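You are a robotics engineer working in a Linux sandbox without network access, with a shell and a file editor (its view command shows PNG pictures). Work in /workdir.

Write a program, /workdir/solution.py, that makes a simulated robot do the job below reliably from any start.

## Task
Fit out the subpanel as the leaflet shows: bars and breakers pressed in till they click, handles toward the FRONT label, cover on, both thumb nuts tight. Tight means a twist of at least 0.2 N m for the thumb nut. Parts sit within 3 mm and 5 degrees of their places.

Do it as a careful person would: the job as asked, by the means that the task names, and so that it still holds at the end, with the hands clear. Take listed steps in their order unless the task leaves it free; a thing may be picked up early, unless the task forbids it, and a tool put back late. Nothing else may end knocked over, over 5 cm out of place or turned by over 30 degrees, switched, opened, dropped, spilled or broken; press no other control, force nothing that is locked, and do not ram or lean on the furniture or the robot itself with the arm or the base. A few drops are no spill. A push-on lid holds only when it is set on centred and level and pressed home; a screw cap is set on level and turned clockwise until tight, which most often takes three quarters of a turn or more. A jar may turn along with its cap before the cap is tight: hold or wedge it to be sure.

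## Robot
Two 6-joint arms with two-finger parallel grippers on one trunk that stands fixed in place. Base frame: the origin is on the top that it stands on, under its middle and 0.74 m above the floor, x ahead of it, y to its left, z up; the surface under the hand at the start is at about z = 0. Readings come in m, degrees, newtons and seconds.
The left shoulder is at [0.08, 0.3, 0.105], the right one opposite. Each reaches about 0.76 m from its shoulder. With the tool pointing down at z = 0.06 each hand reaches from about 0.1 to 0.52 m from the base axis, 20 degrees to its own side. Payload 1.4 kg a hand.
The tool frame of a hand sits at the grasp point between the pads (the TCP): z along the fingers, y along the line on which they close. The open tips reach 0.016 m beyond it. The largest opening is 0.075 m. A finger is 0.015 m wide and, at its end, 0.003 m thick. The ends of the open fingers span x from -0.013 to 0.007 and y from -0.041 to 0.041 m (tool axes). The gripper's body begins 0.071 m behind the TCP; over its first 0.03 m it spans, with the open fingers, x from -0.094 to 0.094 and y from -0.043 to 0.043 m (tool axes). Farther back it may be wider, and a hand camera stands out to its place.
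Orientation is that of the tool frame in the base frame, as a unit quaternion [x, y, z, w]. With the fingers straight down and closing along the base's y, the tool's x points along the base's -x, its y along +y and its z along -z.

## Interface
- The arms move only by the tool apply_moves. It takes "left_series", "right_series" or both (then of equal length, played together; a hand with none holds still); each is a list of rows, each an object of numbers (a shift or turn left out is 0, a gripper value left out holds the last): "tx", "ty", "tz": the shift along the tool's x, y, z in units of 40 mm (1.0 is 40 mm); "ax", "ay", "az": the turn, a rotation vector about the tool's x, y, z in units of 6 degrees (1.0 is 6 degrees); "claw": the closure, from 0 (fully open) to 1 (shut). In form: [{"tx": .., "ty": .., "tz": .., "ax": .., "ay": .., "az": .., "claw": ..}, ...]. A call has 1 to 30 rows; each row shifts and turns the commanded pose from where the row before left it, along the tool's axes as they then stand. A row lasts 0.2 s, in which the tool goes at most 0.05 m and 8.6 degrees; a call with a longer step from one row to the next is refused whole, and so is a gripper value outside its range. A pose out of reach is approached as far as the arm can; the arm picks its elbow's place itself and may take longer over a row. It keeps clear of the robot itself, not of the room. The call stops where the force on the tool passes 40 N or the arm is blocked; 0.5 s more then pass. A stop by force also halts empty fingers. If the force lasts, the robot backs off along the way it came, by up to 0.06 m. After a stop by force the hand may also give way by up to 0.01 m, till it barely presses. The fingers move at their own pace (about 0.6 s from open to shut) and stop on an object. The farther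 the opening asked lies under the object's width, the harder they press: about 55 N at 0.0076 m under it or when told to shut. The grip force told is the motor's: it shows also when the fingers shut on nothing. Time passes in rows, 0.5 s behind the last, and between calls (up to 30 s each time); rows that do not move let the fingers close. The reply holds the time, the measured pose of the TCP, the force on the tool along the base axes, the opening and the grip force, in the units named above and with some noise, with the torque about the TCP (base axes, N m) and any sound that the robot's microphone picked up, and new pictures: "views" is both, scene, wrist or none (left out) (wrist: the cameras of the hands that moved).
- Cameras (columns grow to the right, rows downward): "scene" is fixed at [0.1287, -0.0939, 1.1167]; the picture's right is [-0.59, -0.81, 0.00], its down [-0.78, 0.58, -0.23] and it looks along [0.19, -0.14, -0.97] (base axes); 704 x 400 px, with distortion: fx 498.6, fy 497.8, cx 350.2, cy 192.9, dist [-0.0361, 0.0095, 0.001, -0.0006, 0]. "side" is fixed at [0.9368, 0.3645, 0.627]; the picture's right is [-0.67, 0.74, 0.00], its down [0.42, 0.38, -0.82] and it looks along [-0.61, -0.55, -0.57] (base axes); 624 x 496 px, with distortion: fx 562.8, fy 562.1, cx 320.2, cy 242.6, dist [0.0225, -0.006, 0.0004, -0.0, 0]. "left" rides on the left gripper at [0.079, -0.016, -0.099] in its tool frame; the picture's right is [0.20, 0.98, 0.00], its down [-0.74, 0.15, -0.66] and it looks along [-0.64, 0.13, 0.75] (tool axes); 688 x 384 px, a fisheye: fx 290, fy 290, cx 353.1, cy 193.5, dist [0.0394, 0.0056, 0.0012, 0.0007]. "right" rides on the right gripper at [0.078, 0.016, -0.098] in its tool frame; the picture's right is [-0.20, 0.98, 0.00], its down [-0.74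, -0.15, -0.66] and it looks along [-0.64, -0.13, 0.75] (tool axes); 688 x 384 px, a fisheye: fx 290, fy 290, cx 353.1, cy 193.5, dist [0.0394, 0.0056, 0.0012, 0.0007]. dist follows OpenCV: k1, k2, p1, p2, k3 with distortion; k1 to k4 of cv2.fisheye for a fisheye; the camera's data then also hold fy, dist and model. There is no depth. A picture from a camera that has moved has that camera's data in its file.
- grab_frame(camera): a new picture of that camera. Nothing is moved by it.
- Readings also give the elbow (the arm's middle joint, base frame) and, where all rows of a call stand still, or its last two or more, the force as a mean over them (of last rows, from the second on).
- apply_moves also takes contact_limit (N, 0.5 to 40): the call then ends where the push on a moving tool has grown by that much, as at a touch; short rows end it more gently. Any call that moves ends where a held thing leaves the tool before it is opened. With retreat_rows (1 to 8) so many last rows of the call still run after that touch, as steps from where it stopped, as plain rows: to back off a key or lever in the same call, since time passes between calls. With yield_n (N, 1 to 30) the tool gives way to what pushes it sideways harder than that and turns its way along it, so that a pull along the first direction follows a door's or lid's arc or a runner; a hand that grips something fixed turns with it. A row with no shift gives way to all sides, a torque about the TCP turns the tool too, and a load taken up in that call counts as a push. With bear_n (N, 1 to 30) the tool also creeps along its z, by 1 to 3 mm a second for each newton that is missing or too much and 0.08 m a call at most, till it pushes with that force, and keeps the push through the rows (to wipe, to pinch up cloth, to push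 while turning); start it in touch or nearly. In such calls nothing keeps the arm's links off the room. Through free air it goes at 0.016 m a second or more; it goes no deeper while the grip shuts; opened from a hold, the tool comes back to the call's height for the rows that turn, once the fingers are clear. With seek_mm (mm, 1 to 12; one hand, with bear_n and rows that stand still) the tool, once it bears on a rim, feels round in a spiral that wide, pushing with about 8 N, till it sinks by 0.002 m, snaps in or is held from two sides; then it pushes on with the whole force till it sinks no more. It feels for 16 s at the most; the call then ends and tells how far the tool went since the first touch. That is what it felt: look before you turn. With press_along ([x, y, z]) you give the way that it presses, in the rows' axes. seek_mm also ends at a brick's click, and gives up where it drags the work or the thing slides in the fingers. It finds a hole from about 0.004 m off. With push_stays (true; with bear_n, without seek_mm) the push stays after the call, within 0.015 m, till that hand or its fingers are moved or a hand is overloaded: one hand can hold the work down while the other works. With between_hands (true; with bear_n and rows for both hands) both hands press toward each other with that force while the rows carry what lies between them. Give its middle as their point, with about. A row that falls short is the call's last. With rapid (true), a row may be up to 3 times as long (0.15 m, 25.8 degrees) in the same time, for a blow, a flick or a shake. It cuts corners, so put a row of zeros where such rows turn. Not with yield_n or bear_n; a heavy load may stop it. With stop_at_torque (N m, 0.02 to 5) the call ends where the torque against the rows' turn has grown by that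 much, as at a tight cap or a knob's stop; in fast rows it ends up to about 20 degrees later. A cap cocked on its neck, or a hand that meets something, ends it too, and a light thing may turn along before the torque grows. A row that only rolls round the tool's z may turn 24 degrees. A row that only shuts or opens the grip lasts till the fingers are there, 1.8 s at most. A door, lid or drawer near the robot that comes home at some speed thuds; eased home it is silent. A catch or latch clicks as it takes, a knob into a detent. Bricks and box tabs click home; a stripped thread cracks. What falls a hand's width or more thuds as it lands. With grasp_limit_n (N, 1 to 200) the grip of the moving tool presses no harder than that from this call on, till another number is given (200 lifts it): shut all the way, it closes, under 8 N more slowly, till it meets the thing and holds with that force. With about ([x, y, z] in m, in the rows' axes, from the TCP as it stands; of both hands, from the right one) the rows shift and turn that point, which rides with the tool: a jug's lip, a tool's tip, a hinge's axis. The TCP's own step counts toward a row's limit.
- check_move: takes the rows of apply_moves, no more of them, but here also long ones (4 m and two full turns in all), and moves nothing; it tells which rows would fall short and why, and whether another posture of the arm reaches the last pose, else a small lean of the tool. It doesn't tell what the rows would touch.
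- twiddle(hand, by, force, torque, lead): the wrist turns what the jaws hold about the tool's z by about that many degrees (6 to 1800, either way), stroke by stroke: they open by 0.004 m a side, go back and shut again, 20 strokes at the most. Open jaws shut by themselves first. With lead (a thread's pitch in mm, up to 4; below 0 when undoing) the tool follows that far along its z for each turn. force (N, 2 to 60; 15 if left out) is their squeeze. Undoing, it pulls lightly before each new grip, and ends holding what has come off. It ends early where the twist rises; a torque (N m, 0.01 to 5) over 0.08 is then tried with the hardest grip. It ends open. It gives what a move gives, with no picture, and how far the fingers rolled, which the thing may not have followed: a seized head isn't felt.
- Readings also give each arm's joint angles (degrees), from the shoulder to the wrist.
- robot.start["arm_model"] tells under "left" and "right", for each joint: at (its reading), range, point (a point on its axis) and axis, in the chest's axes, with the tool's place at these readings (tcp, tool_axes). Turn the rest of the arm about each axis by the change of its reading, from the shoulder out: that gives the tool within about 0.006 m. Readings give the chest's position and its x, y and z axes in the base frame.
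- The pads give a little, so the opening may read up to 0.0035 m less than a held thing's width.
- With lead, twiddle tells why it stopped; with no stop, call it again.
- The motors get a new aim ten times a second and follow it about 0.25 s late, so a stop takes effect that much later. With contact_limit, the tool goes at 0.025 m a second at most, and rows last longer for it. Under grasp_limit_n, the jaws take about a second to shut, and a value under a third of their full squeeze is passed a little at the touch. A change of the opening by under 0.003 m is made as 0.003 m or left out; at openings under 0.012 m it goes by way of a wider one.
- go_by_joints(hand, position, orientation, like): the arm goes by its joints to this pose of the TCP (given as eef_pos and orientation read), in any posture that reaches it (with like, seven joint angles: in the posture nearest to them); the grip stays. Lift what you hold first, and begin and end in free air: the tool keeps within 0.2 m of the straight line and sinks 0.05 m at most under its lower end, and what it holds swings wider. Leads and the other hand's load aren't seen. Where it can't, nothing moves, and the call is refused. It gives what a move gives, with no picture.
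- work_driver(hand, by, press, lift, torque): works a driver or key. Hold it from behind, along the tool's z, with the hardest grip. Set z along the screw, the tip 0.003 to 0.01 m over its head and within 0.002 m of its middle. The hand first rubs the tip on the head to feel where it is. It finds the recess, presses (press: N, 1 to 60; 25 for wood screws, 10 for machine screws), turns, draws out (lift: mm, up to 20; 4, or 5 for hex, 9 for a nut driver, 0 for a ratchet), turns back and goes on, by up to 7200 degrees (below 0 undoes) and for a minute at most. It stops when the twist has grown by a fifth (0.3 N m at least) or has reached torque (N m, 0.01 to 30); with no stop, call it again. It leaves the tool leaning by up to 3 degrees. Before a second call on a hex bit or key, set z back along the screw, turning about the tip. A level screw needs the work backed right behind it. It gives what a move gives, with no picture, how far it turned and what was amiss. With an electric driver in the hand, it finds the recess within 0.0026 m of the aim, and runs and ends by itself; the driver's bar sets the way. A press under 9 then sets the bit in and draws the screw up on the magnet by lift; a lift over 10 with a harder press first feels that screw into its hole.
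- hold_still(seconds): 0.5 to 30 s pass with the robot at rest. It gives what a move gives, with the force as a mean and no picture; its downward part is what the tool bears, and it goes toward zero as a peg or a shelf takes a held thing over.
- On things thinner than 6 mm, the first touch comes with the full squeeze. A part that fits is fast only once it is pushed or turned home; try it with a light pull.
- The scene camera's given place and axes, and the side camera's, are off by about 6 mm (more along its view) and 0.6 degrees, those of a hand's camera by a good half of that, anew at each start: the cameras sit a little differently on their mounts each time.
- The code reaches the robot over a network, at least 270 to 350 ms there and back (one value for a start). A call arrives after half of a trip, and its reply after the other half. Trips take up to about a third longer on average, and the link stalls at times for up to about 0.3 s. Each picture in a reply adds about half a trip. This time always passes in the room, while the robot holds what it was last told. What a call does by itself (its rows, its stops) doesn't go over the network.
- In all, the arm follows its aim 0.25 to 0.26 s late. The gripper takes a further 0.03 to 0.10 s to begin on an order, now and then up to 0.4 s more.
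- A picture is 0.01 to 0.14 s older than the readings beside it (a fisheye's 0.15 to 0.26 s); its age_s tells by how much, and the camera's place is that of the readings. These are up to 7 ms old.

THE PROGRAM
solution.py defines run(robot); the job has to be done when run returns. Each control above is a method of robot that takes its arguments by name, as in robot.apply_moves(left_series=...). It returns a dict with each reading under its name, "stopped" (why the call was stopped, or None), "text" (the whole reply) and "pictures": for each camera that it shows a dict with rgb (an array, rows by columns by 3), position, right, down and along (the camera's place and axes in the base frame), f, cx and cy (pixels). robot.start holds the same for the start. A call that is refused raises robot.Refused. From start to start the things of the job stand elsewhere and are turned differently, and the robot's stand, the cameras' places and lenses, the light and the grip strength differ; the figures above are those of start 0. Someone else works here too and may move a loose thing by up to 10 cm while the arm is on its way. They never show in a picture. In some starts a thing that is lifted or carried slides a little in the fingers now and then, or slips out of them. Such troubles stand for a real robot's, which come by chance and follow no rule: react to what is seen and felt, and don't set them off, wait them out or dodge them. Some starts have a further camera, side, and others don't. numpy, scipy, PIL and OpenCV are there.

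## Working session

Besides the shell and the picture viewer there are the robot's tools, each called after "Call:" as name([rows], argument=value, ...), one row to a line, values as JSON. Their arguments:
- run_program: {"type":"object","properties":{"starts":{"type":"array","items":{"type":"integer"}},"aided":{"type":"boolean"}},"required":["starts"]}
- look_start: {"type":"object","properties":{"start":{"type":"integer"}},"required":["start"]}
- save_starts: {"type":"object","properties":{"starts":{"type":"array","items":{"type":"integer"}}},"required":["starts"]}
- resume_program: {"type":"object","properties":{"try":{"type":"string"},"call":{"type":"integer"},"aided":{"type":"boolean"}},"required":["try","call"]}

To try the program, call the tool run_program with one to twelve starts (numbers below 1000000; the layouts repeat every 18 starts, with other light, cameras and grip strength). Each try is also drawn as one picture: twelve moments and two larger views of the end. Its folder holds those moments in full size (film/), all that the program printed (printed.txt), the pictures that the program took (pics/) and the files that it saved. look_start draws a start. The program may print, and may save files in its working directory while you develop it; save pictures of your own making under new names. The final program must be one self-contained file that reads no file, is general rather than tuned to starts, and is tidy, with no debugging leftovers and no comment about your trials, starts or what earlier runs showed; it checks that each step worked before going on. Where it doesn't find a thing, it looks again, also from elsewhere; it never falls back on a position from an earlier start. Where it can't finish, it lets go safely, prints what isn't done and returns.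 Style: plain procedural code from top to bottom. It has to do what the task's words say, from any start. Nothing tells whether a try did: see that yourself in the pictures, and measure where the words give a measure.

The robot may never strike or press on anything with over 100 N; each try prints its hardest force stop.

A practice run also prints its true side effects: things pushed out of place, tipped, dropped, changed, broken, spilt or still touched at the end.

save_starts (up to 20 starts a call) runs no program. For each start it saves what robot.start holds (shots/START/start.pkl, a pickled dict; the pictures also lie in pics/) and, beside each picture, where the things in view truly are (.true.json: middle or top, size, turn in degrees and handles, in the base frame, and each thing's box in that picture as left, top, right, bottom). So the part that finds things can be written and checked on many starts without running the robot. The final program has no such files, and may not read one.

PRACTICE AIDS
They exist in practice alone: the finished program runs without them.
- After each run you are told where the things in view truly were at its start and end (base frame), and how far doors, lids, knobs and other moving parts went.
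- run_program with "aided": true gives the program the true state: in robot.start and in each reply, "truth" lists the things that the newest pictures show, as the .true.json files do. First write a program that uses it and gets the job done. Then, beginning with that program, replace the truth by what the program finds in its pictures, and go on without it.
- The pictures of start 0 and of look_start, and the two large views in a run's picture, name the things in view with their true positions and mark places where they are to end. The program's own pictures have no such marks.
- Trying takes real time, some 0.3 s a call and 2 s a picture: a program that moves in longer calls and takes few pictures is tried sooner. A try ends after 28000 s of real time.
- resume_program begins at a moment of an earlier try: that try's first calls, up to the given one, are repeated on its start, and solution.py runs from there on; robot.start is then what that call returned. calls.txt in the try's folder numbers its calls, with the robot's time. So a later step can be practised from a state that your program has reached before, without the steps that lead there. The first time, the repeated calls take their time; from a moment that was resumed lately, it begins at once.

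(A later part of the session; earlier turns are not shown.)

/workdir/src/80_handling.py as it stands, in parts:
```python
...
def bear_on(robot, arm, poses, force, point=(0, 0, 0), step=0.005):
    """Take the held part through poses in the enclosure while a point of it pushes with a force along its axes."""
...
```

Call:
run_program(starts=[36,37,38,39,40,41,42,43])

```text
start 36: the program ran to its end; ended at 3429 s after 1172 calls; force stops 1, the hardest at 40 N; side effects: fret rack right tipped; fret low1 tipped; fret high3 tipped; fret vase4 tipped; fret high3 was pushed out of place; fret vase4 was pushed out of place; picture: runs/028_start36/film.png
truly, at the start (base frame, m): subpanel enclosure middle [0.296, -0.202, 0.033], turned -91.0 degrees; panel cover middle [0.497, -0.205, 0.01], turned -91.0 degrees; brass ground bar middle [0.475, 0.025, 0.008], turned -100.0 degrees; silver neutral bar middle [0.452, -0.455, 0.008], turned -91.0 degrees; green double breaker middle [0.382, -0.442, 0.033], turned -79.0 degrees; red twenty amp breaker middle [0.292, 0.017, 0.012], turned -106.0 degrees; red twenty amp breaker middle [0.265, -0.4, 0.033], turned -90.0 degrees; blue fifteen amp breaker middle [0.162, 0.014, 0.033], turned -103.0 degrees; yellow twenty five amp breaker middle [0.398, 0.004, 0.033], turned -93.0 degrees; blue fifteen amp breaker middle [0.277, -0.454, 0.012], turned -112.0 degrees; blue fifteen amp breaker middle [0.283, 0.158, 0.012], turned 73.0 degrees; red twenty amp breaker middle [0.38, 0.052, 0.033], turned -90.0 degrees; yellow twenty five amp breaker middle [0.188, -0.499, 0.033], turned -102.0 degrees; red twenty amp breaker middle [0.435, 0.167, 0.012], turned 139.0 degrees; blue fifteen amp breaker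 middle [0.399, -0.538, 0.033], turned -76.0 degrees; thumb nut middle [0.543, 0.07, 0.008], turned -67.0 degrees
truly, at the end (base frame, m): subpanel enclosure middle [0.296, -0.202, 0.033], turned -91.0 degrees; panel cover middle [0.296, -0.203, 0.062], turned -92.0 degrees; brass ground bar middle [0.235, -0.171, 0.038], turned 88.0 degrees; silver neutral bar middle [0.357, -0.234, 0.038], turned -92.0 degrees; green double breaker middle [0.3, -0.075, 0.043], turned -91.0 degrees; red twenty amp breaker middle [0.298, -0.139, 0.043], turned -92.0 degrees; red twenty amp breaker middle [0.295, -0.266, 0.043], turned -92.0 degrees; blue fifteen amp breaker middle [0.296, -0.215, 0.043], turned -91.0 degrees; yellow twenty five amp breaker middle [0.297, -0.19, 0.043], turned -91.0 degrees; blue fifteen amp breaker middle [0.297, -0.164, 0.043], turned -93.0 degrees; blue fifteen amp breaker middle [0.293, -0.342, 0.043], turned -91.0 degrees; red twenty amp breaker middle [0.293, -0.317, 0.043], turned -92.0 degrees; yellow twenty five amp breaker middle [0.294, -0.291, 0.043], turned -91.0 degrees; red twenty amp breaker middle [0.299, -0.114, 0.043], turned -92.0 degrees; blue fifteen amp breaker middle [0.295, -0.24, 0.043], turned -91.0 degrees; thumb nut middle [0.236, -0.051, 0.063], turned 178.0 degrees
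Setback: the blue part is not seen where it should be
Setback: a breaker is not of the colour, or not the way round, that it seemed
Setback: the fingers did not get round the part
Setback: the red part is not seen where it should be
Setback: the fingers did not get round the part
The subpanel is fitted out.

start 37: the program ran to its end; ended at 2286 s after 836 calls; force stops 0; side effects: none; picture: runs/028_start37/film.png
truly, at the start (base frame, m): subpanel enclosure middle [0.245, -0.34, 0.033], turned -90.0 degrees; panel cover middle [0.445, -0.34, 0.01], turned -90.0 degrees; brass ground bar middle [0.393, -0.106, 0.008], turned -69.0 degrees; silver neutral bar middle [0.416, -0.645, 0.008], turned -81.0 degrees; green double breaker middle [0.324, -0.575, 0.033], turned -80.0 degrees; red twenty amp breaker middle [0.216, -0.129, 0.033], turned -84.0 degrees; red twenty amp breaker middle [0.203, -0.545, 0.012], turned -100.0 degrees; blue fifteen amp breaker middle [0.139, -0.072, 0.033], turned -104.0 degrees; yellow twenty five amp breaker middle [0.314, -0.12, 0.012], turned -86.0 degrees; blue fifteen amp breaker middle [0.088, -0.611, 0.033], turned 91.0 degrees; blue fifteen amp breaker middle [0.16, 0.02, 0.033], turned -101.0 degrees; red twenty amp breaker middle [0.311, -0.07, 0.033], turned -94.0 degrees; yellow twenty five amp breaker middle [0.195, -0.654, 0.012], turned -120.0 degrees; red twenty amp breaker middle [0.28, 0.031, 0.033], turned -123.0 degrees; blue fifteen amp breaker middle [0.342, -0.655, 0.033], turned -60.0 degrees; thumb nut middle [0.461, -0.108, 0.008], turned -122.0 degrees
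truly, at the end (base frame, m): subpanel enclosure middle [0.245, -0.34, 0.033], turned -90.0 degrees; panel cover middle [0.246, -0.339, 0.062], turned -90.0 degrees; brass ground bar middle [0.183, -0.31, 0.038], turned 90.0 degrees; silver neutral bar middle [0.307, -0.37, 0.038], turned 90.0 degrees; green double breaker middle [0.245, -0.213, 0.043], turned -90.0 degrees; red twenty amp breaker middle [0.245, -0.251, 0.043], turned -90.0 degrees; red twenty amp breaker middle [0.245, -0.403, 0.043], turned -90.0 degrees; blue fifteen amp breaker middle [0.245, -0.302, 0.043], turned -89.0 degrees; yellow twenty five amp breaker middle [0.245, -0.429, 0.043], turned -91.0 degrees; blue fifteen amp breaker middle [0.245, -0.378, 0.043], turned -90.0 degrees; blue fifteen amp breaker middle [0.245, -0.353, 0.043], turned -90.0 degrees; red twenty amp breaker middle [0.245, -0.276, 0.043], turned -90.0 degrees; yellow twenty five amp breaker middle [0.245, -0.327, 0.043], turned -90.0 degrees; red twenty amp breaker middle [0.245, -0.454, 0.043], turned -90.0 degrees; blue fifteen amp breaker middle [0.245, -0.48, 0.043], turned -89.0 degrees; thumb nut middle [0.309, -0.49, 0.063], turned -119.0 degrees
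Setback: the arm did not get to where it was sent
Setback: the brass part is not seen where it should be
Setback: the nut part is not seen where it should be
The subpanel is fitted out.

start 38: the program ran to its end; ended at 2579 s after 908 calls; force stops 0; side effects: none; picture: runs/028_start38/film.png
truly, at the start (base frame, m): subpanel enclosure middle [0.247, -0.033, 0.033], turned -92.0 degrees; panel cover middle [0.478, -0.073, 0.01], turned -90.0 degrees; brass ground bar middle [0.483, 0.2, 0.008], turned -86.0 degrees; silver neutral bar middle [0.473, -0.316, 0.008], turned -92.0 degrees; green double breaker middle [0.386, -0.308, 0.033], turned -91.0 degrees; red twenty amp breaker middle [0.289, 0.177, 0.033], turned -83.0 degrees; red twenty amp breaker middle [0.276, -0.247, 0.033], turned -89.0 degrees; blue fifteen amp breaker middle [0.172, 0.215, 0.033], turned -100.0 degrees; yellow twenty five amp breaker middle [0.388, 0.17, 0.033], turned -87.0 degrees; blue fifteen amp breaker middle [0.255, -0.305, 0.033], turned -104.0 degrees; blue fifteen amp breaker middle [0.163, 0.278, 0.033], turned -115.0 degrees; red twenty amp breaker middle [0.394, 0.218, 0.033], turned -83.0 degrees; yellow twenty five amp breaker middle [0.25, -0.374, 0.033], turned -99.0 degrees; red twenty amp breaker middle [0.332, 0.335, 0.012], turned 12.0 degrees; blue fifteen amp breaker middle [0.382, -0.365, 0.033], turned -83.0 degrees; thumb nut middle [0.423, 0.302, 0.008], turned -80.0 degrees
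truly, at the end (base frame, m): subpanel enclosure middle [0.247, -0.033, 0.033], turned -92.0 degrees; panel cover middle [0.248, -0.033, 0.062], turned -92.0 degrees; brass ground bar middle [0.186, -0.002, 0.038], turned 88.0 degrees; silver neutral bar middle [0.308, -0.065, 0.038], turned -91.0 degrees; green double breaker middle [0.251, 0.094, 0.043], turned -92.0 degrees; red twenty amp breaker middle [0.249, 0.03, 0.043], turned -91.0 degrees; red twenty amp breaker middle [0.244, -0.148, 0.043], turned -90.0 degrees; blue fifteen amp breaker middle [0.247, -0.046, 0.043], turned -92.0 degrees; yellow twenty five amp breaker middle [0.248, -0.021, 0.043], turned -92.0 degrees; blue fifteen amp breaker middle [0.246, -0.072, 0.043], turned -91.0 degrees; blue fifteen amp breaker middle [0.249, 0.005, 0.043], turned -92.0 degrees; red twenty amp breaker middle [0.25, 0.055, 0.043], turned -91.0 degrees; yellow twenty five amp breaker middle [0.245, -0.122, 0.043], turned -91.0 degrees; red twenty amp breaker middle [0.245, -0.097, 0.043], turned -90.0 degrees; blue fifteen amp breaker middle [0.243, -0.173, 0.043], turned -91.0 degrees; thumb nut middle [0.188, 0.118, 0.063], turned -80.0 degrees
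Setback: no part that is due is found within reach
Setback: the fingers did not get round the part
The subpanel is fitted out.

start 39: the program ran to its end; ended at 4696 s after 1621 calls; force stops 0; side effects: none; picture: runs/028_start39/film.png
truly, at the start (base frame, m): subpanel enclosure middle [0.259, -0.042, 0.033], turned -96.0 degrees; panel cover middle [0.469, -0.029, 0.01], turned -89.0 degrees; brass ground bar middle [0.482, 0.245, 0.008], turned -94.0 degrees; silver neutral bar middle [0.546, -0.267, 0.005], turned 103.0 degrees; green double breaker middle [0.373, -0.283, 0.033], turned -93.0 degrees; red twenty amp breaker middle [0.232, 0.175, 0.033], turned -93.0 degrees; red twenty amp breaker middle [0.241, -0.26, 0.033], turned -100.0 degrees; blue fifteen amp breaker middle [0.265, 0.23, 0.033], turned -98.0 degrees; yellow twenty five amp breaker middle [0.39, 0.176, 0.033], turned -93.0 degrees; blue fifteen amp breaker middle [0.265, -0.305, 0.033], turned -90.0 degrees; blue fifteen amp breaker middle [0.273, 0.283, 0.033], turned -97.0 degrees; red twenty amp breaker middle [0.378, 0.229, 0.033], turned -85.0 degrees; yellow twenty five amp breaker middle [0.251, -0.37, 0.012], turned -1.0 degrees; red twenty amp breaker middle [0.408, 0.322, 0.033], turned -93.0 degrees; blue fifteen amp breaker middle [0.459, -0.389, 0.033], turned -104.0 degrees; thumb nut middle [0.546, 0.183, 0.008], turned -71.0 degrees
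truly, at the end (base frame, m): subpanel enclosure middle [0.329, 0.111, 0.033], turned -115.0 degrees; panel cover middle [0.328, 0.11, 0.062], turned -115.0 degrees; brass ground bar middle [0.285, 0.164, 0.038], turned -115.0 degrees; silver neutral bar middle [0.372, 0.058, 0.038], turned 65.0 degrees; green double breaker middle [0.382, 0.226, 0.043], turned -115.0 degrees; red twenty amp breaker middle [0.302, 0.053, 0.043], turned -114.0 degrees; red twenty amp breaker middle [0.28, 0.007, 0.043], turned -114.0 degrees; blue fifteen amp breaker middle [0.345, 0.146, 0.043], turned -115.0 degrees; yellow twenty five amp breaker middle [0.334, 0.123, 0.043], turned -115.0 degrees; blue fifteen amp breaker middle [0.313, 0.076, 0.043], turned -114.0 degrees; blue fifteen amp breaker middle [0.323, 0.1, 0.043], turned -115.0 degrees; red twenty amp breaker middle [0.355, 0.169, 0.043], turned -113.0 degrees; yellow twenty five amp breaker middle [0.291, 0.03, 0.043], turned -114.0 degrees; red twenty amp breaker middle [0.366, 0.192, 0.043], turned -115.0 degrees; blue fifteen amp breaker middle [0.27, -0.016, 0.043], turned -114.0 degrees; thumb nut middle [0.334, 0.274, 0.069], turned -139.0 degrees
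Setback: the silver bar did not click in
Setback: the nut did not take on its stud
Setback: the enclosure part is not seen where it should be
Setback: a part has slipped out of the fingers
Setback: no part that is due is found within reach
Setback: no part that is due is found within reach
Setback: no part that is due is found within reach
Setback: no part that is due is found within reach
Setback: no part that is due is found within reach
Setback: no part that is due is found within reach
Setback: no part that is due is found within reach

start 40: the program ran to its end; ended at 1732 s after 746 calls; force stops 0; side effects: none; picture: runs/028_start40/film.png
truly, at the start (base frame, m): subpanel enclosure middle [0.25, -0.283, 0.033], turned -88.0 degrees; panel cover middle [0.445, -0.29, 0.01], turned -90.0 degrees; brass ground bar middle [0.395, -0.038, 0.005], turned -62.0 degrees; silver neutral bar middle [0.513, -0.528, 0.008], turned -108.0 degrees; green double breaker middle [0.352, -0.536, 0.033], turned -97.0 degrees; red twenty amp breaker middle [0.214, -0.072, 0.033], turned -80.0 degrees; red twenty amp breaker middle [0.242, -0.493, 0.033], turned -83.0 degrees; blue fifteen amp breaker middle [0.12, -0.075, 0.033], turned -80.0 degrees; yellow twenty five amp breaker middle [0.317, -0.074, 0.033], turned -89.0 degrees; blue fifteen amp breaker middle [0.122, -0.559, 0.033], turned -97.0 degrees; blue fifteen amp breaker middle [0.173, -0.022, 0.033], turned -92.0 degrees; red twenty amp breaker middle [0.316, -0.027, 0.033], turned -82.0 degrees; yellow twenty five amp breaker middle [0.153, -0.635, 0.033], turned -87.0 degrees; red twenty amp breaker middle [0.272, 0.041, 0.033], turned -108.0 degrees; blue fifteen amp breaker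 middle [0.26, -0.622, 0.033], turned -83.0 degrees; thumb nut middle [0.454, 0.004, 0.008], turned -110.0 degrees
truly, at the end (base frame, m): subpanel enclosure middle [0.25, -0.283, 0.033], turned -88.0 degrees; panel cover middle [0.251, -0.283, 0.062], turned -88.0 degrees; brass ground bar middle [0.187, -0.256, 0.038], turned 93.0 degrees; silver neutral bar middle [0.314, -0.31, 0.038], turned 93.0 degrees; green double breaker middle [0.245, -0.156, 0.043], turned -88.0 degrees; red twenty amp breaker middle [0.253, -0.347, 0.043], turned -88.0 degrees; red twenty amp breaker middle [0.255, -0.397, 0.043], turned -87.0 degrees; blue fifteen amp breaker middle [0.256, -0.423, 0.043], turned -88.0 degrees; yellow twenty five amp breaker middle [0.25, -0.27, 0.043], turned -88.0 degrees; blue fifteen amp breaker middle [0.251, -0.296, 0.043], turned -88.0 degrees; blue fifteen amp breaker middle [0.249, -0.245, 0.043], turned -88.0 degrees; red twenty amp breaker middle [0.247, -0.194, 0.043], turned -87.0 degrees; yellow twenty five amp breaker middle [0.254, -0.372, 0.043], turned -87.0 degrees; red twenty amp breaker middle [0.248, -0.22, 0.043], turned -88.0 degrees; blue fifteen amp breaker middle [0.252, -0.321, 0.043], turned -87.0 degrees; thumb nut middle [0.454, 0.004, 0.008], turned -110.0 degrees
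Setback: a part has slipped out of the fingers
Setback: a part has slipped out of the fingers
Setback: a part has slipped out of the fingers
Setback: the nut did not take on its stud
Setback: the nut did not take on its stud
Setback: the nut did not take on its stud
Setback: the nut did not take on its stud
Setback: the nut did not take on its stud
Setback: the nut did not take on its stud
Setback: the nut did not take on its stud
Setback: the nut did not take on its stud
Setback: the nut did not take on its stud
Setback: the nut did not take on its stud
Not done: nut, nut

start 41: the program ran to its end; ended at 1814 s after 708 calls; force stops 0; side effects: none; picture: runs/028_start41/film.png
truly, at the start (base frame, m): subpanel enclosure middle [0.28, -0.284, 0.033], turned -94.0 degrees; panel cover middle [0.495, -0.29, 0.01], turned -90.0 degrees; brass ground bar middle [0.484, 0.005, 0.008], turned -77.0 degrees; silver neutral bar middle [0.476, -0.558, 0.008], turned -73.0 degrees; green double breaker middle [0.401, -0.526, 0.025], turned -102.0 degrees; red twenty amp breaker middle [0.259, -0.074, 0.033], turned -90.0 degrees; red twenty amp breaker middle [0.161, -0.508, 0.033], turned -58.0 degrees; blue fifteen amp breaker middle [0.271, -0.022, 0.033], turned -85.0 degrees; yellow twenty five amp breaker middle [0.366, -0.083, 0.033], turned -90.0 degrees; blue fifteen amp breaker middle [0.274, -0.535, 0.033], turned -104.0 degrees; blue fifteen amp breaker middle [0.166, -0.02, 0.033], turned -64.0 degrees; red twenty amp breaker middle [0.382, -0.036, 0.033], turned -86.0 degrees; yellow twenty five amp breaker middle [0.234, -0.603, 0.033], turned -95.0 degrees; red twenty amp breaker middle [0.351, 0.054, 0.033], turned -113.0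 degrees; blue fifteen amp breaker middle [0.391, -0.615, 0.033], turned -88.0 degrees; thumb nut middle [0.436, 0.024, 0.008], turned 48.0 degrees
truly, at the end (base frame, m): subpanel enclosure middle [0.279, -0.284, 0.033], turned -94.0 degrees; panel cover middle [0.279, -0.285, 0.062], turned -94.0 degrees; brass ground bar middle [0.22, -0.25, 0.038], turned -94.0 degrees; silver neutral bar middle [0.339, -0.318, 0.038], turned -94.0 degrees; green double breaker middle [0.288, -0.157, 0.043], turned -94.0 degrees; red twenty amp breaker middle [0.285, -0.195, 0.043], turned -94.0 degrees; red twenty amp breaker middle [0.272, -0.398, 0.043], turned -94.0 degrees; blue fifteen amp breaker middle [0.282, -0.246, 0.043], turned -94.0 degrees; yellow twenty five amp breaker middle [0.28, -0.271, 0.043], turned -95.0 degrees; blue fifteen amp breaker middle [0.27, -0.423, 0.043], turned -94.0 degrees; blue fifteen amp breaker middle [0.278, -0.297, 0.043], turned -94.0 degrees; red twenty amp breaker middle [0.284, -0.221, 0.043], turned -95.0 degrees; yellow twenty five amp breaker middle [0.273, -0.373, 0.043], turned -94.0 degrees; red twenty amp breaker middle [0.275, -0.347, 0.043], turned -94.0 degrees; blue fifteen amp breaker middle [0.277, -0.322, 0.043], turned -94.0 degrees; thumb nut middle [0.226, -0.13, 0.063], turned -132.0 degrees
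Setback: the silver bar did not click in
The subpanel is fitted out.

start 42: the program crashed; ended at 352 s after 107 calls; force stops 0; side effects: sub ground is still touched; picture: runs/028_start42/film.png
truly, at the start (base frame, m): subpanel enclosure middle [0.238, -0.197, 0.033], turned -91.0 degrees; panel cover middle [0.44, -0.191, 0.01], turned -89.0 degrees; brass ground bar middle [0.408, 0.063, 0.008], turned -95.0 degrees; silver neutral bar middle [0.414, -0.45, 0.008], turned -89.0 degrees; green double breaker middle [0.35, -0.438, 0.033], turned -91.0 degrees; red twenty amp breaker middle [0.231, 0.019, 0.033], turned -89.0 degrees; red twenty amp breaker middle [0.218, -0.4, 0.033], turned -90.0 degrees; blue fifteen amp breaker middle [0.194, 0.084, 0.033], turned -97.0 degrees; yellow twenty five amp breaker middle [0.334, 0.031, 0.033], turned -88.0 degrees; blue fifteen amp breaker middle [0.233, -0.452, 0.033], turned -110.0 degrees; blue fifteen amp breaker middle [0.227, 0.178, 0.033], turned -99.0 degrees; red twenty amp breaker middle [0.31, 0.086, 0.033], turned -95.0 degrees; yellow twenty five amp breaker middle [0.125, -0.468, 0.033], turned -59.0 degrees; red twenty amp breaker middle [0.408, 0.146, 0.033], turned -76.0 degrees; blue fifteen amp breaker middle [0.404, -0.525, 0.033], turned -82.0 degrees; thumb nut middle [0.458, 0.016, 0.008], turned -88.0 degrees
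truly, at the end (base frame, m): subpanel enclosure middle [0.238, -0.197, 0.033], turned -91.0 degrees; panel cover middle [0.44, -0.191, 0.01], turned -89.0 degrees; brass ground bar middle [0.179, -0.164, 0.045], turned -91.0 degrees; silver neutral bar middle [0.299, -0.229, 0.038], turned -91.0 degrees; green double breaker middle [0.35, -0.438, 0.033], turned -91.0 degrees; red twenty amp breaker middle [0.231, 0.019, 0.033], turned -89.0 degrees; red twenty amp breaker middle [0.218, -0.4, 0.033], turned -90.0 degrees; blue fifteen amp breaker middle [0.194, 0.084, 0.033], turned -97.0 degrees; yellow twenty five amp breaker middle [0.334, 0.031, 0.033], turned -88.0 degrees; blue fifteen amp breaker middle [0.233, -0.452, 0.033], turned -110.0 degrees; blue fifteen amp breaker middle [0.227, 0.178, 0.033], turned -99.0 degrees; red twenty amp breaker middle [0.31, 0.086, 0.033], turned -95.0 degrees; yellow twenty five amp breaker middle [0.125, -0.468, 0.033], turned -59.0 degrees; red twenty amp breaker middle [0.408, 0.146, 0.033], turned -76.0 degrees; blue fifteen amp breaker middle [0.404, -0.525, 0.033], turned -82.0 degrees; thumb nut middle [0.458, 0.016, 0.008], turned -88.0 degrees
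Setback: the fingers did not get round the part
Traceback (most recent call last):
  File "solution.py", line 2312, in run
    else: _run(robot)
          ~~~~^^^^^^^
  File "solution.py", line 2220, in run
    work(robot)
    ~~~~^^^^^^^
  File "solution.py", line 2209, in work
    if not attempt(robot, advance):
           ~~~~~~~^^^^^^^^^^^^^^^^
  File "solution.py", line 2198, in attempt
    action(robot, *arguments)
    ~~~~~~^^^^^^^^^^^^^^^^^^^
  File "solution.py", line 2180, in advance
    deliver(robot, next(arm for arm in arms.values() if arm["holds"]))
    ~~~~~~~^^^^^^^^^^^^^^^^^^^^^^^^^^^^^^^^^^^^^^^^^^^^^^^^^^^^^^^^^^^
  File "solution.py", line 2159, in deliver
    fit_in(robot, arm, goal)
    ~~~~~~^^^^^^^^^^^^^^^^^^
  File "solution.py", line 2037, in fit_in
    {"cover": fit_cover, "brass": fit_bar, "silver": fit_bar}.get(seat["kind"], fit_breaker)(robot, arm, goal)
    ~~~~~~~~~~~~~~~~~~~~~~~~~~~~~~~~~~~~~~~~~~~~~~~~~~~~~~~~~~~~~~~~~~~~~~~~~~~~~~~~~~~~~~~~^^^^^^^^^^^^^^^^^^
  File "solution.py", line 2008, in fit_bar
    bear_on(robot, arm, poses, force * (goal["corner"] - (0, 0, 1)), point)
    ~~~~~~~^^^^^^^^^^^^^^^^^^^^^^^^^^^^^^^^^^^^^^^^^^^^^^^^^^^^^^^^^^^^^^^^
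  File "solution.py", line 2277, in g
    r=f(*a,**k)
  File "solution.py", line 1968, in bear_on
    return move(robot, arm, joints_for(arm, tools), step, load=np.c_[force, np.cross(levers, force)], still=1)
  File "solution.py", line 2319, in move
    r=_move(robot,arm,way,step,load,**k)
  File "solution.py", line 1010, in move
    reply = send(robot, arm, paced(arm, commands, step), **options)
                             ~~~~~^^^^^^^^^^^^^^^^^^^^^
  File "solution.py", line 988, in paced
    path = np.concatenate([path[:1]] + [np.linspace(a, b, int(np.abs(b - a).max() / 3) + 2)[1:]
                                                          ~~~^^^^^^^^^^^^^^^^^^^^^^^^^
ValueError: cannot convert float NaN to integer

start 43: the program ran to its end; ended at 2163 s after 822 calls; force stops 0; side effects: none; picture: runs/028_start43/film.png
truly, at the start (base frame, m): subpanel enclosure middle [0.264, -0.193, 0.033], turned -94.0 degrees; panel cover middle [0.483, -0.202, 0.01], turned -90.0 degrees; brass ground bar middle [0.469, 0.075, 0.005], turned -76.0 degrees; silver neutral bar middle [0.454, -0.433, 0.008], turned -103.0 degrees; green double breaker middle [0.373, -0.434, 0.033], turned -88.0 degrees; red twenty amp breaker middle [0.239, 0.012, 0.033], turned -96.0 degrees; red twenty amp breaker middle [0.261, -0.41, 0.033], turned -98.0 degrees; blue fifteen amp breaker middle [0.278, 0.073, 0.033], turned -107.0 degrees; yellow twenty five amp breaker middle [0.35, 0.015, 0.033], turned -86.0 degrees; blue fifteen amp breaker middle [0.265, -0.455, 0.033], turned -90.0 degrees; blue fifteen amp breaker middle [0.268, 0.154, 0.033], turned -122.0 degrees; red twenty amp breaker middle [0.38, 0.075, 0.033], turned -90.0 degrees; yellow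 twenty five amp breaker middle [0.223, -0.523, 0.012], turned 86.0 degrees; red twenty amp breaker middle [0.383, 0.144, 0.033], turned -73.0 degrees; blue fifteen amp breaker middle [0.413, -0.526, 0.012], turned -169.0 degrees; thumb nut middle [0.542, 0.015, 0.008], turned -93.0 degrees
truly, at the end (base frame, m): subpanel enclosure middle [0.264, -0.192, 0.033], turned -94.0 degrees; panel cover middle [0.265, -0.192, 0.062], turned -94.0 degrees; brass ground bar middle [0.204, -0.158, 0.038], turned 86.0 degrees; silver neutral bar middle [0.324, -0.227, 0.038], turned -94.0 degrees; green double breaker middle [0.273, -0.066, 0.043], turned -94.0 degrees; red twenty amp breaker middle [0.256, -0.306, 0.043], turned -93.0 degrees; red twenty amp breaker middle [0.269, -0.129, 0.043], turned -93.0 degrees; blue fifteen amp breaker middle [0.267, -0.154, 0.043], turned -94.0 degrees; yellow twenty five amp breaker middle [0.265, -0.18, 0.043], turned -94.0 degrees; blue fifteen amp breaker middle [0.263, -0.205, 0.043], turned -94.0 degrees; blue fifteen amp breaker middle [0.261, -0.23, 0.043], turned -94.0 degrees; red twenty amp breaker middle [0.271, -0.104, 0.043], turned -94.0 degrees; yellow twenty five amp breaker middle [0.258, -0.281, 0.043], turned -94.0 degrees; red twenty amp breaker middle [0.26, -0.256, 0.043], turned -92.0 degrees; blue fifteen amp breaker middle [0.254, -0.332, 0.043], turned -94.0 degrees; thumb nut middle [0.211, -0.038, 0.063], turned 31.0 degrees
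The subpanel is fitted out.
```

```bash
cd /workdir
python dev/tv.py 28 | cut -c1-1500
```

```text
028_start36 |0 SURVEY 163:red real 519 |163 si0R/6 >1 |189 br0L >t0 |208 br0R >0 |240 bl0R >7 |270 re0R >9 |294 bl0R >8 |322 ye0R/6 >6 |347 re0L >t0 |366 re0R >11 |397 gr0R >t0 |413 gr0R >2 |442 bl2R >t0 |459 bl0R >12 |489 re2L >t0 |507 re0R >4 |536 bl2R LOST blue [ 266. -490.   12.] !539:blue is not seen |542 SURVEY 681:red real 1840 |681 ye2L !684:a breaker is not of colour, or not |687 re2L >t2 |704 re2L !709:fingers did not get round |712 re2L 713:thud LOST red [363.  98.  12.] !716:red is not seen |719 SURVEY 778:real 2082 |778 ye0R >10 |805 re2L >t0 |824 re0R >3 |850 bl2R !856:fingers did not get round |859 bl2R >t0 |876 bl0R >5 |907 co0R >13 |933 nu0R >15 960:tighten |1032 nu0L/6 >14 1062:tighten !1172:The subpanel is fitted out. END real 3433 cpu 360 t 3429

028_start37 |0 SURVEY !46:arm did not get to where it was se |49 SURVEY 58:real 254 |58 si0R >1 |81 br2R >t3 |98 br3R >t3 |116 br3R LOST brass [396. -72.  40.] !119:brass is not seen |122 SURVEY 156:real 557 |156 br3L >t0 |174 br0R >0 |203 re0R >3 |226 gr0R >2 |253 bl0R >8 |279 re0R >4 |304 bl0R >5 |331 bl0R >7 |354 bl0R/6 >12 |380 re0R >t0 |396 re0R >11 |419 ye2R >t0 |436 ye0R >10 |464 ye2R >t2 |480 ye2R >t0 |497 ye0R >6 |527 re2R >t2 |543 re2R >t0 |559 re0R >9 |586 co0R >13 |609 nu0R >15 633:tighten |712 nu0R LOST nut [ 469. -595.   -0.] !716:nut is not seen |719 SURVEY 725:real 2091 |725 nu0R >14 751:tighten !836:The subpanel is fitted out. END real 2492 cpu 258 t 2286

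028_start38 |0 SURVEY 133:real 495 |133 br0L >t0 |150 br0L >0 |176 si0R >1 |205 ye0R >10 |233 bl0R >12 |259 re0L >3 |289 ye0L >6 |320 re0R/6 >11 |347 bl0R >t0 |363 bl0R >8 |390 re0L >4 |418 gr0R >t0 |436 gr0L >2 |466 bl0R >t0 |487 bl0R >7 |514 bl0R >t0 |530 bl0L >5 |559 nu0L >t0 !576:no that is due is found within rea |579 SURVEY 586:real 1554 |586 re2L >t2 |604 re2R !612:fingers did not get round |615 re2R >t0 |632 re0R >9 |660 co0R >13 |683 nu0R >15 711:tighten |788 nu0L >14 817:tighten !908:The subpanel is fitted out. END real 2649 cpu 238 t 2579

028_start39 |0 SURVEY 56:real 279 |56 br0L >0 |84 si1R >t4 |103 si4R >t0 |119 si0R >1 !142:silver bar did not click in >1 |165 re0R >11 |196 bl0R >12 |223 bl0R >8 |247 re0L >3 |279 re0L >4 |309 bl0L >5 |340 ye0L >6 |369 bl0L >t0 |385 bl0R >7 |413 re0L >t0 |432 re0R >9 |467 gr0R >t0 |484 gr0L >2 |517 ye2R >t2 |536 ye2R >t0 |552 ye0R >10 |581 co0R >13 |604 nu0R >15 !634:nut did not take on its stud >15 662:tighten |748 nu0L/6 >14 LOST enclosure [257. -41.   1.] !784:enclosure is not seen |787 SURVEY 788:thud LOST nut [346. 314. 200.] !788:a has slipped out of fingers |791 SURVEY 938:nut real 2576 !938:no that is due is found within rea |938 SURVEY 971:real 2666 !971:no that is due is found within rea |971 SURVEY 978:real 2687 !978:no that is due is found within rea |978 SURVEY 1135:nut real 3068 !1135:no that is due is found within rea |1135 SURVEY 1288:nut real 3418 !1288:no that is due is found within rea |1288 SURVEY 1444:nut real 3779 !1444:no that is due is found within rea |1444 SURVEY 1588:nut real 4114 !1588:no that is due is found within rea |1588 SURVEY CAP END real 4200 cpu 666 t 4696

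028_start40 |0 SURVEY 45:real 216 |45 si0R/12 >1 |72 br1R >t1 |89 br1L >t4 |109 br4R >t0 |128 br0R >0 |156 bl0R >12 LOST blue [ 273. -480.   94.] !165:a has slipped out of fingers |168 SURVEY 175:real 530 |175 re0R >3 |203 ye0R >10 |229 bl0R >5 |259 re0R >4 |283 bl0R >8 |307 re0R >11 |330 ye0R >6 |356 bl0R >7 |382 gr0R >2 |409 bl0R >12 |434 re0R/6 >9 |464 co0R >13 |487 nu0R >15 LOST nut [ 449. -534.   42.] !497:a has slipped out of fingers |500 SURVEY 507:real 1296 |507 nu0R >14 LOST nut [ 468. -397.   60.] !516:a has slipped out of fingers |519 SURVEY 526:real 1332 |526 nu0R >15 !551:nut did not take on its stud >14 !565:nut did not take on its stud >15 !582:nut did not take on its stud >t0 |593 nu0R >14 !615:nut did not take on its stud >15 !632:nut did not take on its stud >14 !646:nut did not take on its stud >15 !663:nut did not take on its stud >14 !683:nut did not take on its stud >15 !700:nut did not take on its stud >t0 |711 nu0R >14 !734:nut did not take on its stud !746:Not done: nut, nut END real 2016 cpu 202 t 1732

028_start41 |0 SURVEY 42:real 196 |42 br0R >0 |73 si0R >1 !99:silver bar did not click in >1 |123 re0R >3 |147 bl0R >12 |171 re0R >4 |195 re0R >11 |218 bl0R >5 |248 ye0R >10 |274 ye0R >6 |301 bl0R >7 |328 bl0R >8 |352 re0R >t0 |370 re0R >9 |396 gr2R >t0 |412 gr0R >2 |439 co0R >13 |465 nu0R >14 487:tighten |575 nu0R >t0 |592 nu0R >15 616:tighten !708:The subpanel is fitted out. END real 2109 cpu 142 t 1814

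028_start42 |0 SURVEY 48:real 231 |48 br0R !57:fingers did not get round |60 si0R/12 >1 |85 br0L >0 
  File "solution.py", line 2312, in run 
    else: _run(robot) 
          ~~~~^^^^^^^ 
  File "solution.py", line 2220, in run 
    work(robot) 
    ~~~~^^^^^^^ 
  File "solution.py", line 2209, in work 
    if not attempt(robot, advance): 
           ~~~~~~~^^^^^^^^^^^^^^^^ 
  File "solution.py", line 2198, in attempt 
    action(robot, *arguments) 
    ~~~~~~^^^^^^^^^^^^^^^^^^^ 
  File "solution.py", line 2180, in advance 
    deliver(robot, next(arm for arm in arms.values() if arm["holds"])) 
    ~~~~~~~^^^^^^^^^^^^^^^^^^^^^^^^^^^^^^^^^^^^^^^^^^^^^^^^^^^^^^^^^^^ 
  File "solution.py", line 2159, in deliver 
    fit_in(robot, arm, goal) 
    ~~~~~~^^^^^^^^^^^^^^^^^^ 
  File "solution.py", line 2037, in fit_in 
    {"cover": fit_cover, "brass": fit_bar, "silver": fit_bar}.get(seat["kind"], fit_breaker)(robot, arm, goal) 
    ~~~~~~~~~~~~~~~~~~~~~~~~~~~~~~~~~~~~~~~~~~~~~~~~~~~~~~~~~~~~~~~~~~~~~~~~~~~~~~~~~~~~~~~~^^^^^^^^^^^^^^^^^^ 
  File "solution.py", line 2008, in fit_bar 
    bear_on(robot, arm, poses, force * (goal["corner"] - (0, 0, 1)), point) 
    ~~~~~~~^^^^^^^^^^^^^^^^^^^^^^^^^^^^^^^^^^^^^^^^^^^^^^^^^^^^^^^^^^^^^^^^ 
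  File "solution.py", line 2277, in g 
    r=f(*a,**k) 
  File "solution.py", line 1968, in bear_on 
    return move(robot, arm, joints_for(arm, tools), step, load=np.c_[force, np.cross(levers, force)], still=1) 
  File "solution.py", line 2319, in move 
    r=_move(robot,arm,way,step,load,**k) 
  File "solution.py", line 1010, in move 
    reply = send(robot, arm, paced(arm, commands, step), **options) 
                             ~~~~~^^^^^^^^^^^^^^^^^^^^^ 
  File "solution.py", line 988, in paced 
    path = np.concatenate([path[:1]] + [np.linspace(a, b, int(np.abs(b - a).max() / 3) + 2)[1:] 
                                                          ~~~^^^^^^^^^^^^^^^^^^^^^^^^^ 
ValueError: cannot convert float NaN to integer 
 END real 374 cpu 60 t 352

028_start43 |0 SURVEY 54:real 246 |54 si0R >1 |82 br1R >t4 |98 br4R >t0 |114 br0R >0 |140 re0R >4 |165 bl0R >7 |189 gr0R >2 |216 re0R >t0 |232 re0R >3 |258 bl0R >t0 |274 bl0R >5 |304 bl0L >t0 |324 bl0R >8 |356 ye0R/6 >6 |385 re0R >t0 |401 re0R >9 |433 re0R >t0 |449 re0R >11 |479 ye2R/6 >t0 |495 ye0R >10 |520 bl2R >t2 |537 bl2R >t0 |553 bl0R >12 |582 co0R >13 |608 nu0R >15 635:tighten |703 nu0L >t0 |722 nu0L >14 746:tighten !822:The subpanel is fitted out. END real 2471 cpu 225 t 2163
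```

View /workdir/runs/028_start41/film.png

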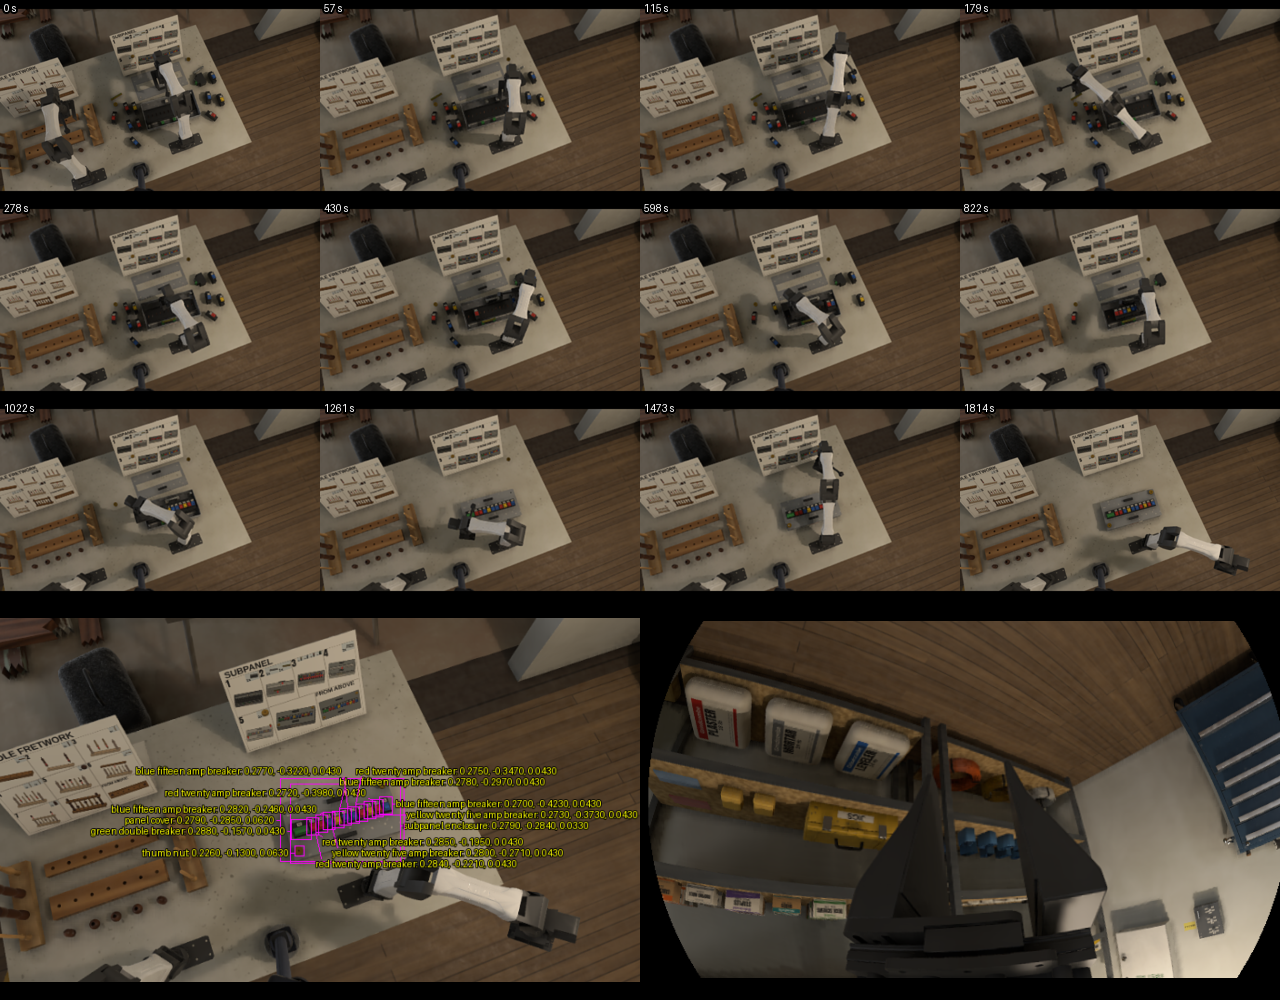

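```bash
cd /workdir && python dev/tv.py 28:41 465-490,545-575; echo ------; python dev/tv.py 28:40 526-582
```

```text
[465] look cov 0.81/0.9/751 enc 0.89/0.6/3210
[465] off [0.7 0 0.3 -0.1 0.1 -0.1]
[465] == nut st0 [432 24] right g81/0 cost 0.3 real 1204 cpu 120 t 1097
[467] look nut 0.94/1.7/150
[469] look nut 0.87/1.1/179
[470] down [-0.3 -0.9 1.5 0.5 0 -0.1]
[471] width 0.0249
[473] look nut 0.67/1.0/140
[473] goal 14 in hand [0.1 -0.4 -1.6 -0.7 -0.4 0]
[476] look nut 0.71/1.1/146 enc 0.95/1.1/911
[478] look nut 0.72/0.6/149 enc 0.95/0.7/1013
[478] off [0.3 0.1 0.6 -0.5 -0.3 0.0]
[480] look nut 0.74/0.7/151 enc 0.92/1.1/1066
[480] off [0.8 -0.3 0.8 0.1 -0.1 0.1]
[482] bear [0 0 -4] F [-0.5 0.1 2.7] off [0.5 -0.7 -0.2 -0.1 -0.2 0.1]
[483] bear [0 0 -5] F [2.9 -0.3 4.9] off [1.1 -0.6 -1.3 -0.2 -0.2 1.1]
[484] bear [0 0 3] F [-1.6 -2 -10.7] off [0.2 0.2 -4.3 0 0 0.7]
[485] look nut 0.71/2.0/161 enc 0.84/1.0/3177
[485] off [-0.6 0.2 5.2 -0.1 0.1 -119.3]
[487] == tighten
[489] look nut 0.64/1.4/213
[545] twist 0 j6 -96.8 [0.17 06 0.13] [0.8 -0.2 -1.8] w 0.0246 [[-150 -63.9 55.6]]
[546] twist 0 j6 -93.3 [0 04 0.18] [0.5 -0.1 -0.4] w 0.0246 [[-150 -63.9 55.6]]
[547] twist 0 j6 -89.6 [04 02 0.18] [0.1 -0.6 0.7] w 0.0246 [[-150 -63.9 55.6]]
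[548] twist 0 j6 -85.8 [0.03 06 0.21] [-1 -1.3 0.2] w 0.0246 [[-150 -63.9 55.6]]
[549] twist 0 j6 -82.3 [07 0.05 0.28] [0.5 -1.8 0.1] w 0.0246 [[-150 -63.9 55.6]]
[550] twist 0 j6 -78.6 [0.01 0.12 0.36] [1.1 -2.1 -0.2] w 0.0246 [[-150 -63.9 55.6]]
[551] twist 0 j6 -75.2 [05 0.01 0.39] [1.2 -0.4 -0.3] w 0.0249 [[-150 -63.9 55.6]]
[552] twist 0 j6 -70.9 [-0.12 0.15 0.26] [0.3 -0.4 0.4] w 0.0246 [[-150 -63.9 55.6]]
[553] twist 0 j6 -67 [05 0.07 0.24] [0 -0.7 -0.9] w 0.0246 [[-150 -63.9 55.6]]
[554] twist 0 j6 -62.6 [0.1 05 0.14] [0.2 -1.1 0.6] w 0.0243 [[-150 -63.9 55.6]]
[555] twist 0 j6 -59.8 [-0.15 0.22 0.27] [0.5 -0.8 0.8] w 0.024 [[-150 -63.9 55.6]]
[556] twist 0 j6 -57.2 [0.01 0.27 0.5] [1 -1.1 -0.5] w 0.024 [[-150 -63.9 55.6]]
[559] look nut 0.65/0.7/228
[561] >> stopped in row 3 (right hand): the torque grew by the amount asked; the commanded pose is now the measured one
[561] twist 0 j6 -86.6 [09 0.06 03] [0.3 2.4 0.2] w 0.0249 [[-149.9 -63.8 55.4]]
[565] look nut 0.57/0.6/225
[567] twist 0 j6 -97.9 [-0.13 0.04 0.18] [-0.5 -1.3 0.8] w 0.0246 [[-150 -63.9 55.6]]
[568] twist 0 j6 -93.8 [0.06 0.04 0.22] [0 -1 0.0] w 0.0246 [[-150 -63.9 55.6]]
[569] twist 0 j6 -89.5 [07 0 0.23] [-0.4 -1.6 1.9] w 0.0243 [[-150 -63.9 55.6]]
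[570] twist 0 j6 -86.2 [-0.11 0.16 0.33] [0.6 -1.4 0.6] w 0.024 [[-150 -63.9 55.6]]
[571] twist 0 j6 -83.1 [06 0.23 0.46] [-0.2 -1.8 0.9] w 0.0243 [[-150 -63.9 55.6]]
[572] twist 0 j6 -79.7 [03 0.16 0.46] [-0.5 -2.2 0.3] w 0.0243 [[-150 -63.9 55.6]]
[572] off [0 0.1 0.6 -0.9 0.4 0.0]
[575] == nut st0 [ 564 -527] right g10/0 cost 2.1 real 1661 cpu 130 t 1429
------
[526] surveyed missing [] real 1332
[526] == nut st0 [ 435 -449] right g0/0 cost 0.7 real 1332 cpu 137 t 1236
[528] look nut 0.68/2.8/152
[530] look nut 0.66/0.7/190
[531] down [-0.2 -0.1 -1.3 0 -0.2 0]
[532] width 0.0243
[534] look nut 0.59/0.8/134
[534] goal 15 in hand [-0.3 0 2.1 0.4 -0.2 0.0]
[536] look nut 0.60/1.0/149 enc 0.84/1.1/3726
[538] look nut 0.64/0.9/160 enc 0.80/0.9/3695
[538] off [-1.1 -1.7 1.2 0.2 0 0.2]
[541] look nut 0.64/0.4/159 enc 0.81/0.7/3630
[541] off [-0.4 -0.3 0.5 0 0 0.0]
[543] look nut 0.62/0.6/160 enc 0.81/0.5/3497
[543] off [0.2 1.6 1.5 0.2 0 0.1]
[546] look nut 0.61/0.2/161 enc 0.81/0.8/3518
[546] off [0.5 0.5 0.6 0.1 -0.2 -0.2]
[548] bear [0 0 -4] F [-0.4 0.6 0.1] off [0.8 0.1 -2.7 0 -0.3 0.2]
[549] bear [0 0 -5] F [1.6 -0.9 -1.0] off [1.7 -0.6 -11.1 -0.7 -0.3 0.8]
[550] bear [0 0 3] F [0.2 -0.1 -2.1] off [-2.7 -1 2.9 -0.1 0.1 0.0]
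[551] look nut 0.61/0.9/156 enc 0.83/1.5/1775
[551] off [-1.9 -2 14.2 -0.4 -0.3 -120.1]
[551] PRINT Setback: the nut did not take on its stud
[551] == draw back
[554] look nut 0.61/1.1/146
[554] goal 14 in hand [-0.1 0 1.8 0.6 -0.5 0.1]
[556] look nut 0.59/0.5/148 enc 0.88/0.5/3299
[558] look nut 0.61/0.3/153 enc 0.85/0.7/3442
[558] off [-0.3 0.1 0.4 0.1 -0.2 0.2]
[560] look nut 0.61/0.3/152 enc 0.85/0.7/3512
[560] off [0.2 0.8 -0.2 0.1 0 -0.2]
[562] bear [0 0 -4] F [-0.5 -0.3 -0.9] off [1 0.2 -3 0 0 0.2]
[563] bear [0 0 -5] F [1.6 0.5 0.6] off [0.7 -1 -5.4 0 -0.5 0.5]
[564] bear [0 0 3] F [0 -1.2 -0.7] off [-3.1 1.2 5.1 0.8 0.7 0]
[565] look nut 0.65/0.3/171 enc 0.53/1.6/1123
[565] off [-3 0.5 15.1 -0.9 1.4 -120.1]
[565] PRINT Setback: the nut did not take on its stud
[565] == draw back
[568] look nut 0.64/0.5/171
[568] goal 15 in hand [-0.2 0 2 0.7 -0.5 0.0]
[570] look nut 0.60/1.6/139 enc 0.90/1.0/4542
[572] look nut 0.55/0.8/138 enc 0.81/1.4/4999
[572] off [2.3 -1.6 -1.2 -1.1 -0.3 0.1]
[575] look nut 0.58/0.5/138 enc 0.80/1.3/4982
[575] off [0 -0.2 -0.7 0.2 0.3 0.2]
[577] look nut 0.52/0.8/141 enc 0.81/1.3/5169
[577] off [0.4 -0.5 1.2 0 0.1 -0.2]
[579] bear [0 0 -4] F [-2.4 0.7 7.6] off [-0.8 0.1 4 -0.3 0 -0.1]
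[580] bear [0 0 -5] F [-1.7 2 6.9] off [-2.7 -2.4 3.6 -0.3 0 0.9]
[581] bear [0 0 3] F [-1.2 -0.1 -1.3] off [0.3 2.4 5.1 0.7 -0.4 0.1]
[582] look nut 0.56/0.7/140 enc 0.78/1.8/2282
[582] off [-0.4 2 15.5 0.6 0.6 -119.8]
[582] PRINT Setback: the nut did not take on its stud
[582] == draw back
```

```bash
cd /workdir && cat dev/lg.py | tail -22; python dev/tv.py 28:40 487-527; python dev/lg.py 28:40 489,491,509,511,528,530,546,551,565 "on='nut',z=3,r=60,cols=5"
```

```text
        if e[0]=='call':
            for cam in e[4].get('cams',[]):
                if Q.get(cam): M.setdefault(e[1],{})[cam]=Q[cam].pop(0)
    return M
def view(specs,cols=2,z=1.1,box=None,out='v/m1.png',plain=False,on=None,r=70):
    """specs: list of (dir, calls); on='bra' crops round that kind's fit."""
    ims=[];lab=[]
    for d,calls in specs:
        L=readlog(d,max(calls));M=picmap(d,L)
        for c in calls:
            for cam,f in M.get(c,{}).items():
                E=[e for e in L if e[0]=='fit' and e[1]==c and e[2]==cam];p=load(f);b=box
                if on:
                    e=[e for e in E if e[3].startswith(on)];e=min(e,key=lambda e:norm(e[4]['pose'][:3,3])) if e else None
                    m=project(p,transform(e[4]['pose'],e[4]['edges']['points'].mean(0))) if e else np.array([344,200]);m=np.clip(m,(r*1.3,r),(688-r*1.3,384-r));b=(m[0]-r*1.3,m[1]-r,m[0]+r*1.3,m[1]+r)
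                for pl in ((True,False) if plain=='both' else (plain,)):
                    ims.append(draw(p,[] if pl else [e[4] for e in E],z,b));lab.append(f'{c} {cam[0]} '+' '.join(f"{e[3][:2]}{e[4]['support']:.2f}" for e in E))
    mont(ims,cols,1,out,lab)
if __name__=='__main__' and sys.argv[0].endswith('lg.py'):
    A=sys.argv[1:];specs=[]
    while A and '=' not in A[0]: specs.append((rundir(*A[0].split(':')),[int(x) for x in A[1].split(',')]));A=A[2:]
    view(specs,**eval('dict('+' '.join(A)+')'))
[487] look cov 0.82/0.7/952 enc 0.91/0.9/3003
[487] off [0.5 0.7 0.3 0 0.1 -0.1]
[487] == nut st0 [ 461 -573] right g21/0 cost 0.2 real 1259 cpu 130 t 1141
[490] look nut 0.88/1.4/152
[492] look nut 0.92/0.8/178
[493] down [-0.9 0.2 1.2 0 0 0.4]
[494] width 0.0241
[496] look nut 0.64/1.2/132
[496] goal 15 in hand [0.3 0.1 0.2 0.8 -0.5 -0.1]
[497] >> stopped in row 5 (right hand): the held thing left the tool; the commanded pose is now the measured one
[497] LOST nut [ 449. -534. 42.]
[497] PRINT Setback: a part has slipped out of the fingers
[497] == draw back
[500] == survey ['nut']
[503] inspect [ 455. -556.] 0
[505] found nut nut 0 0 [ 456 -555] su 0.96 sc 0.95
[507] surveyed missing [] real 1296
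[507] == nut st0 [ 456 -555] right g41/0 cost 0.5 real 1296 cpu 134 t 1189
[509] look nut 0.80/1.0/157
[511] look nut 0.89/0.5/179
[512] down [0 -0.6 1.1 0.1 0 -0.1]
[513] width 0.0245
[515] look nut 0.66/1.3/135
[515] goal 14 in hand [-0.8 0 0.2 0.4 -0.8 0.0]
[516] >> stopped in row 6 (right hand): the held thing left the tool; the commanded pose is now the measured one
[516] LOST nut [ 468. -397. 60.]
[516] PRINT Setback: a part has slipped out of the fingers
[516] == draw back
[519] == survey ['nut']
[522] inspect [ 439. -451.] 0
[524] found nut nut 0 0 [ 435 -449] su 0.76 sc 0.94
[526] surveyed missing [] real 1332
[526] == nut st0 [ 435 -449] right g0/0 cost 0.7 real 1332 cpu 137 t 1236
```

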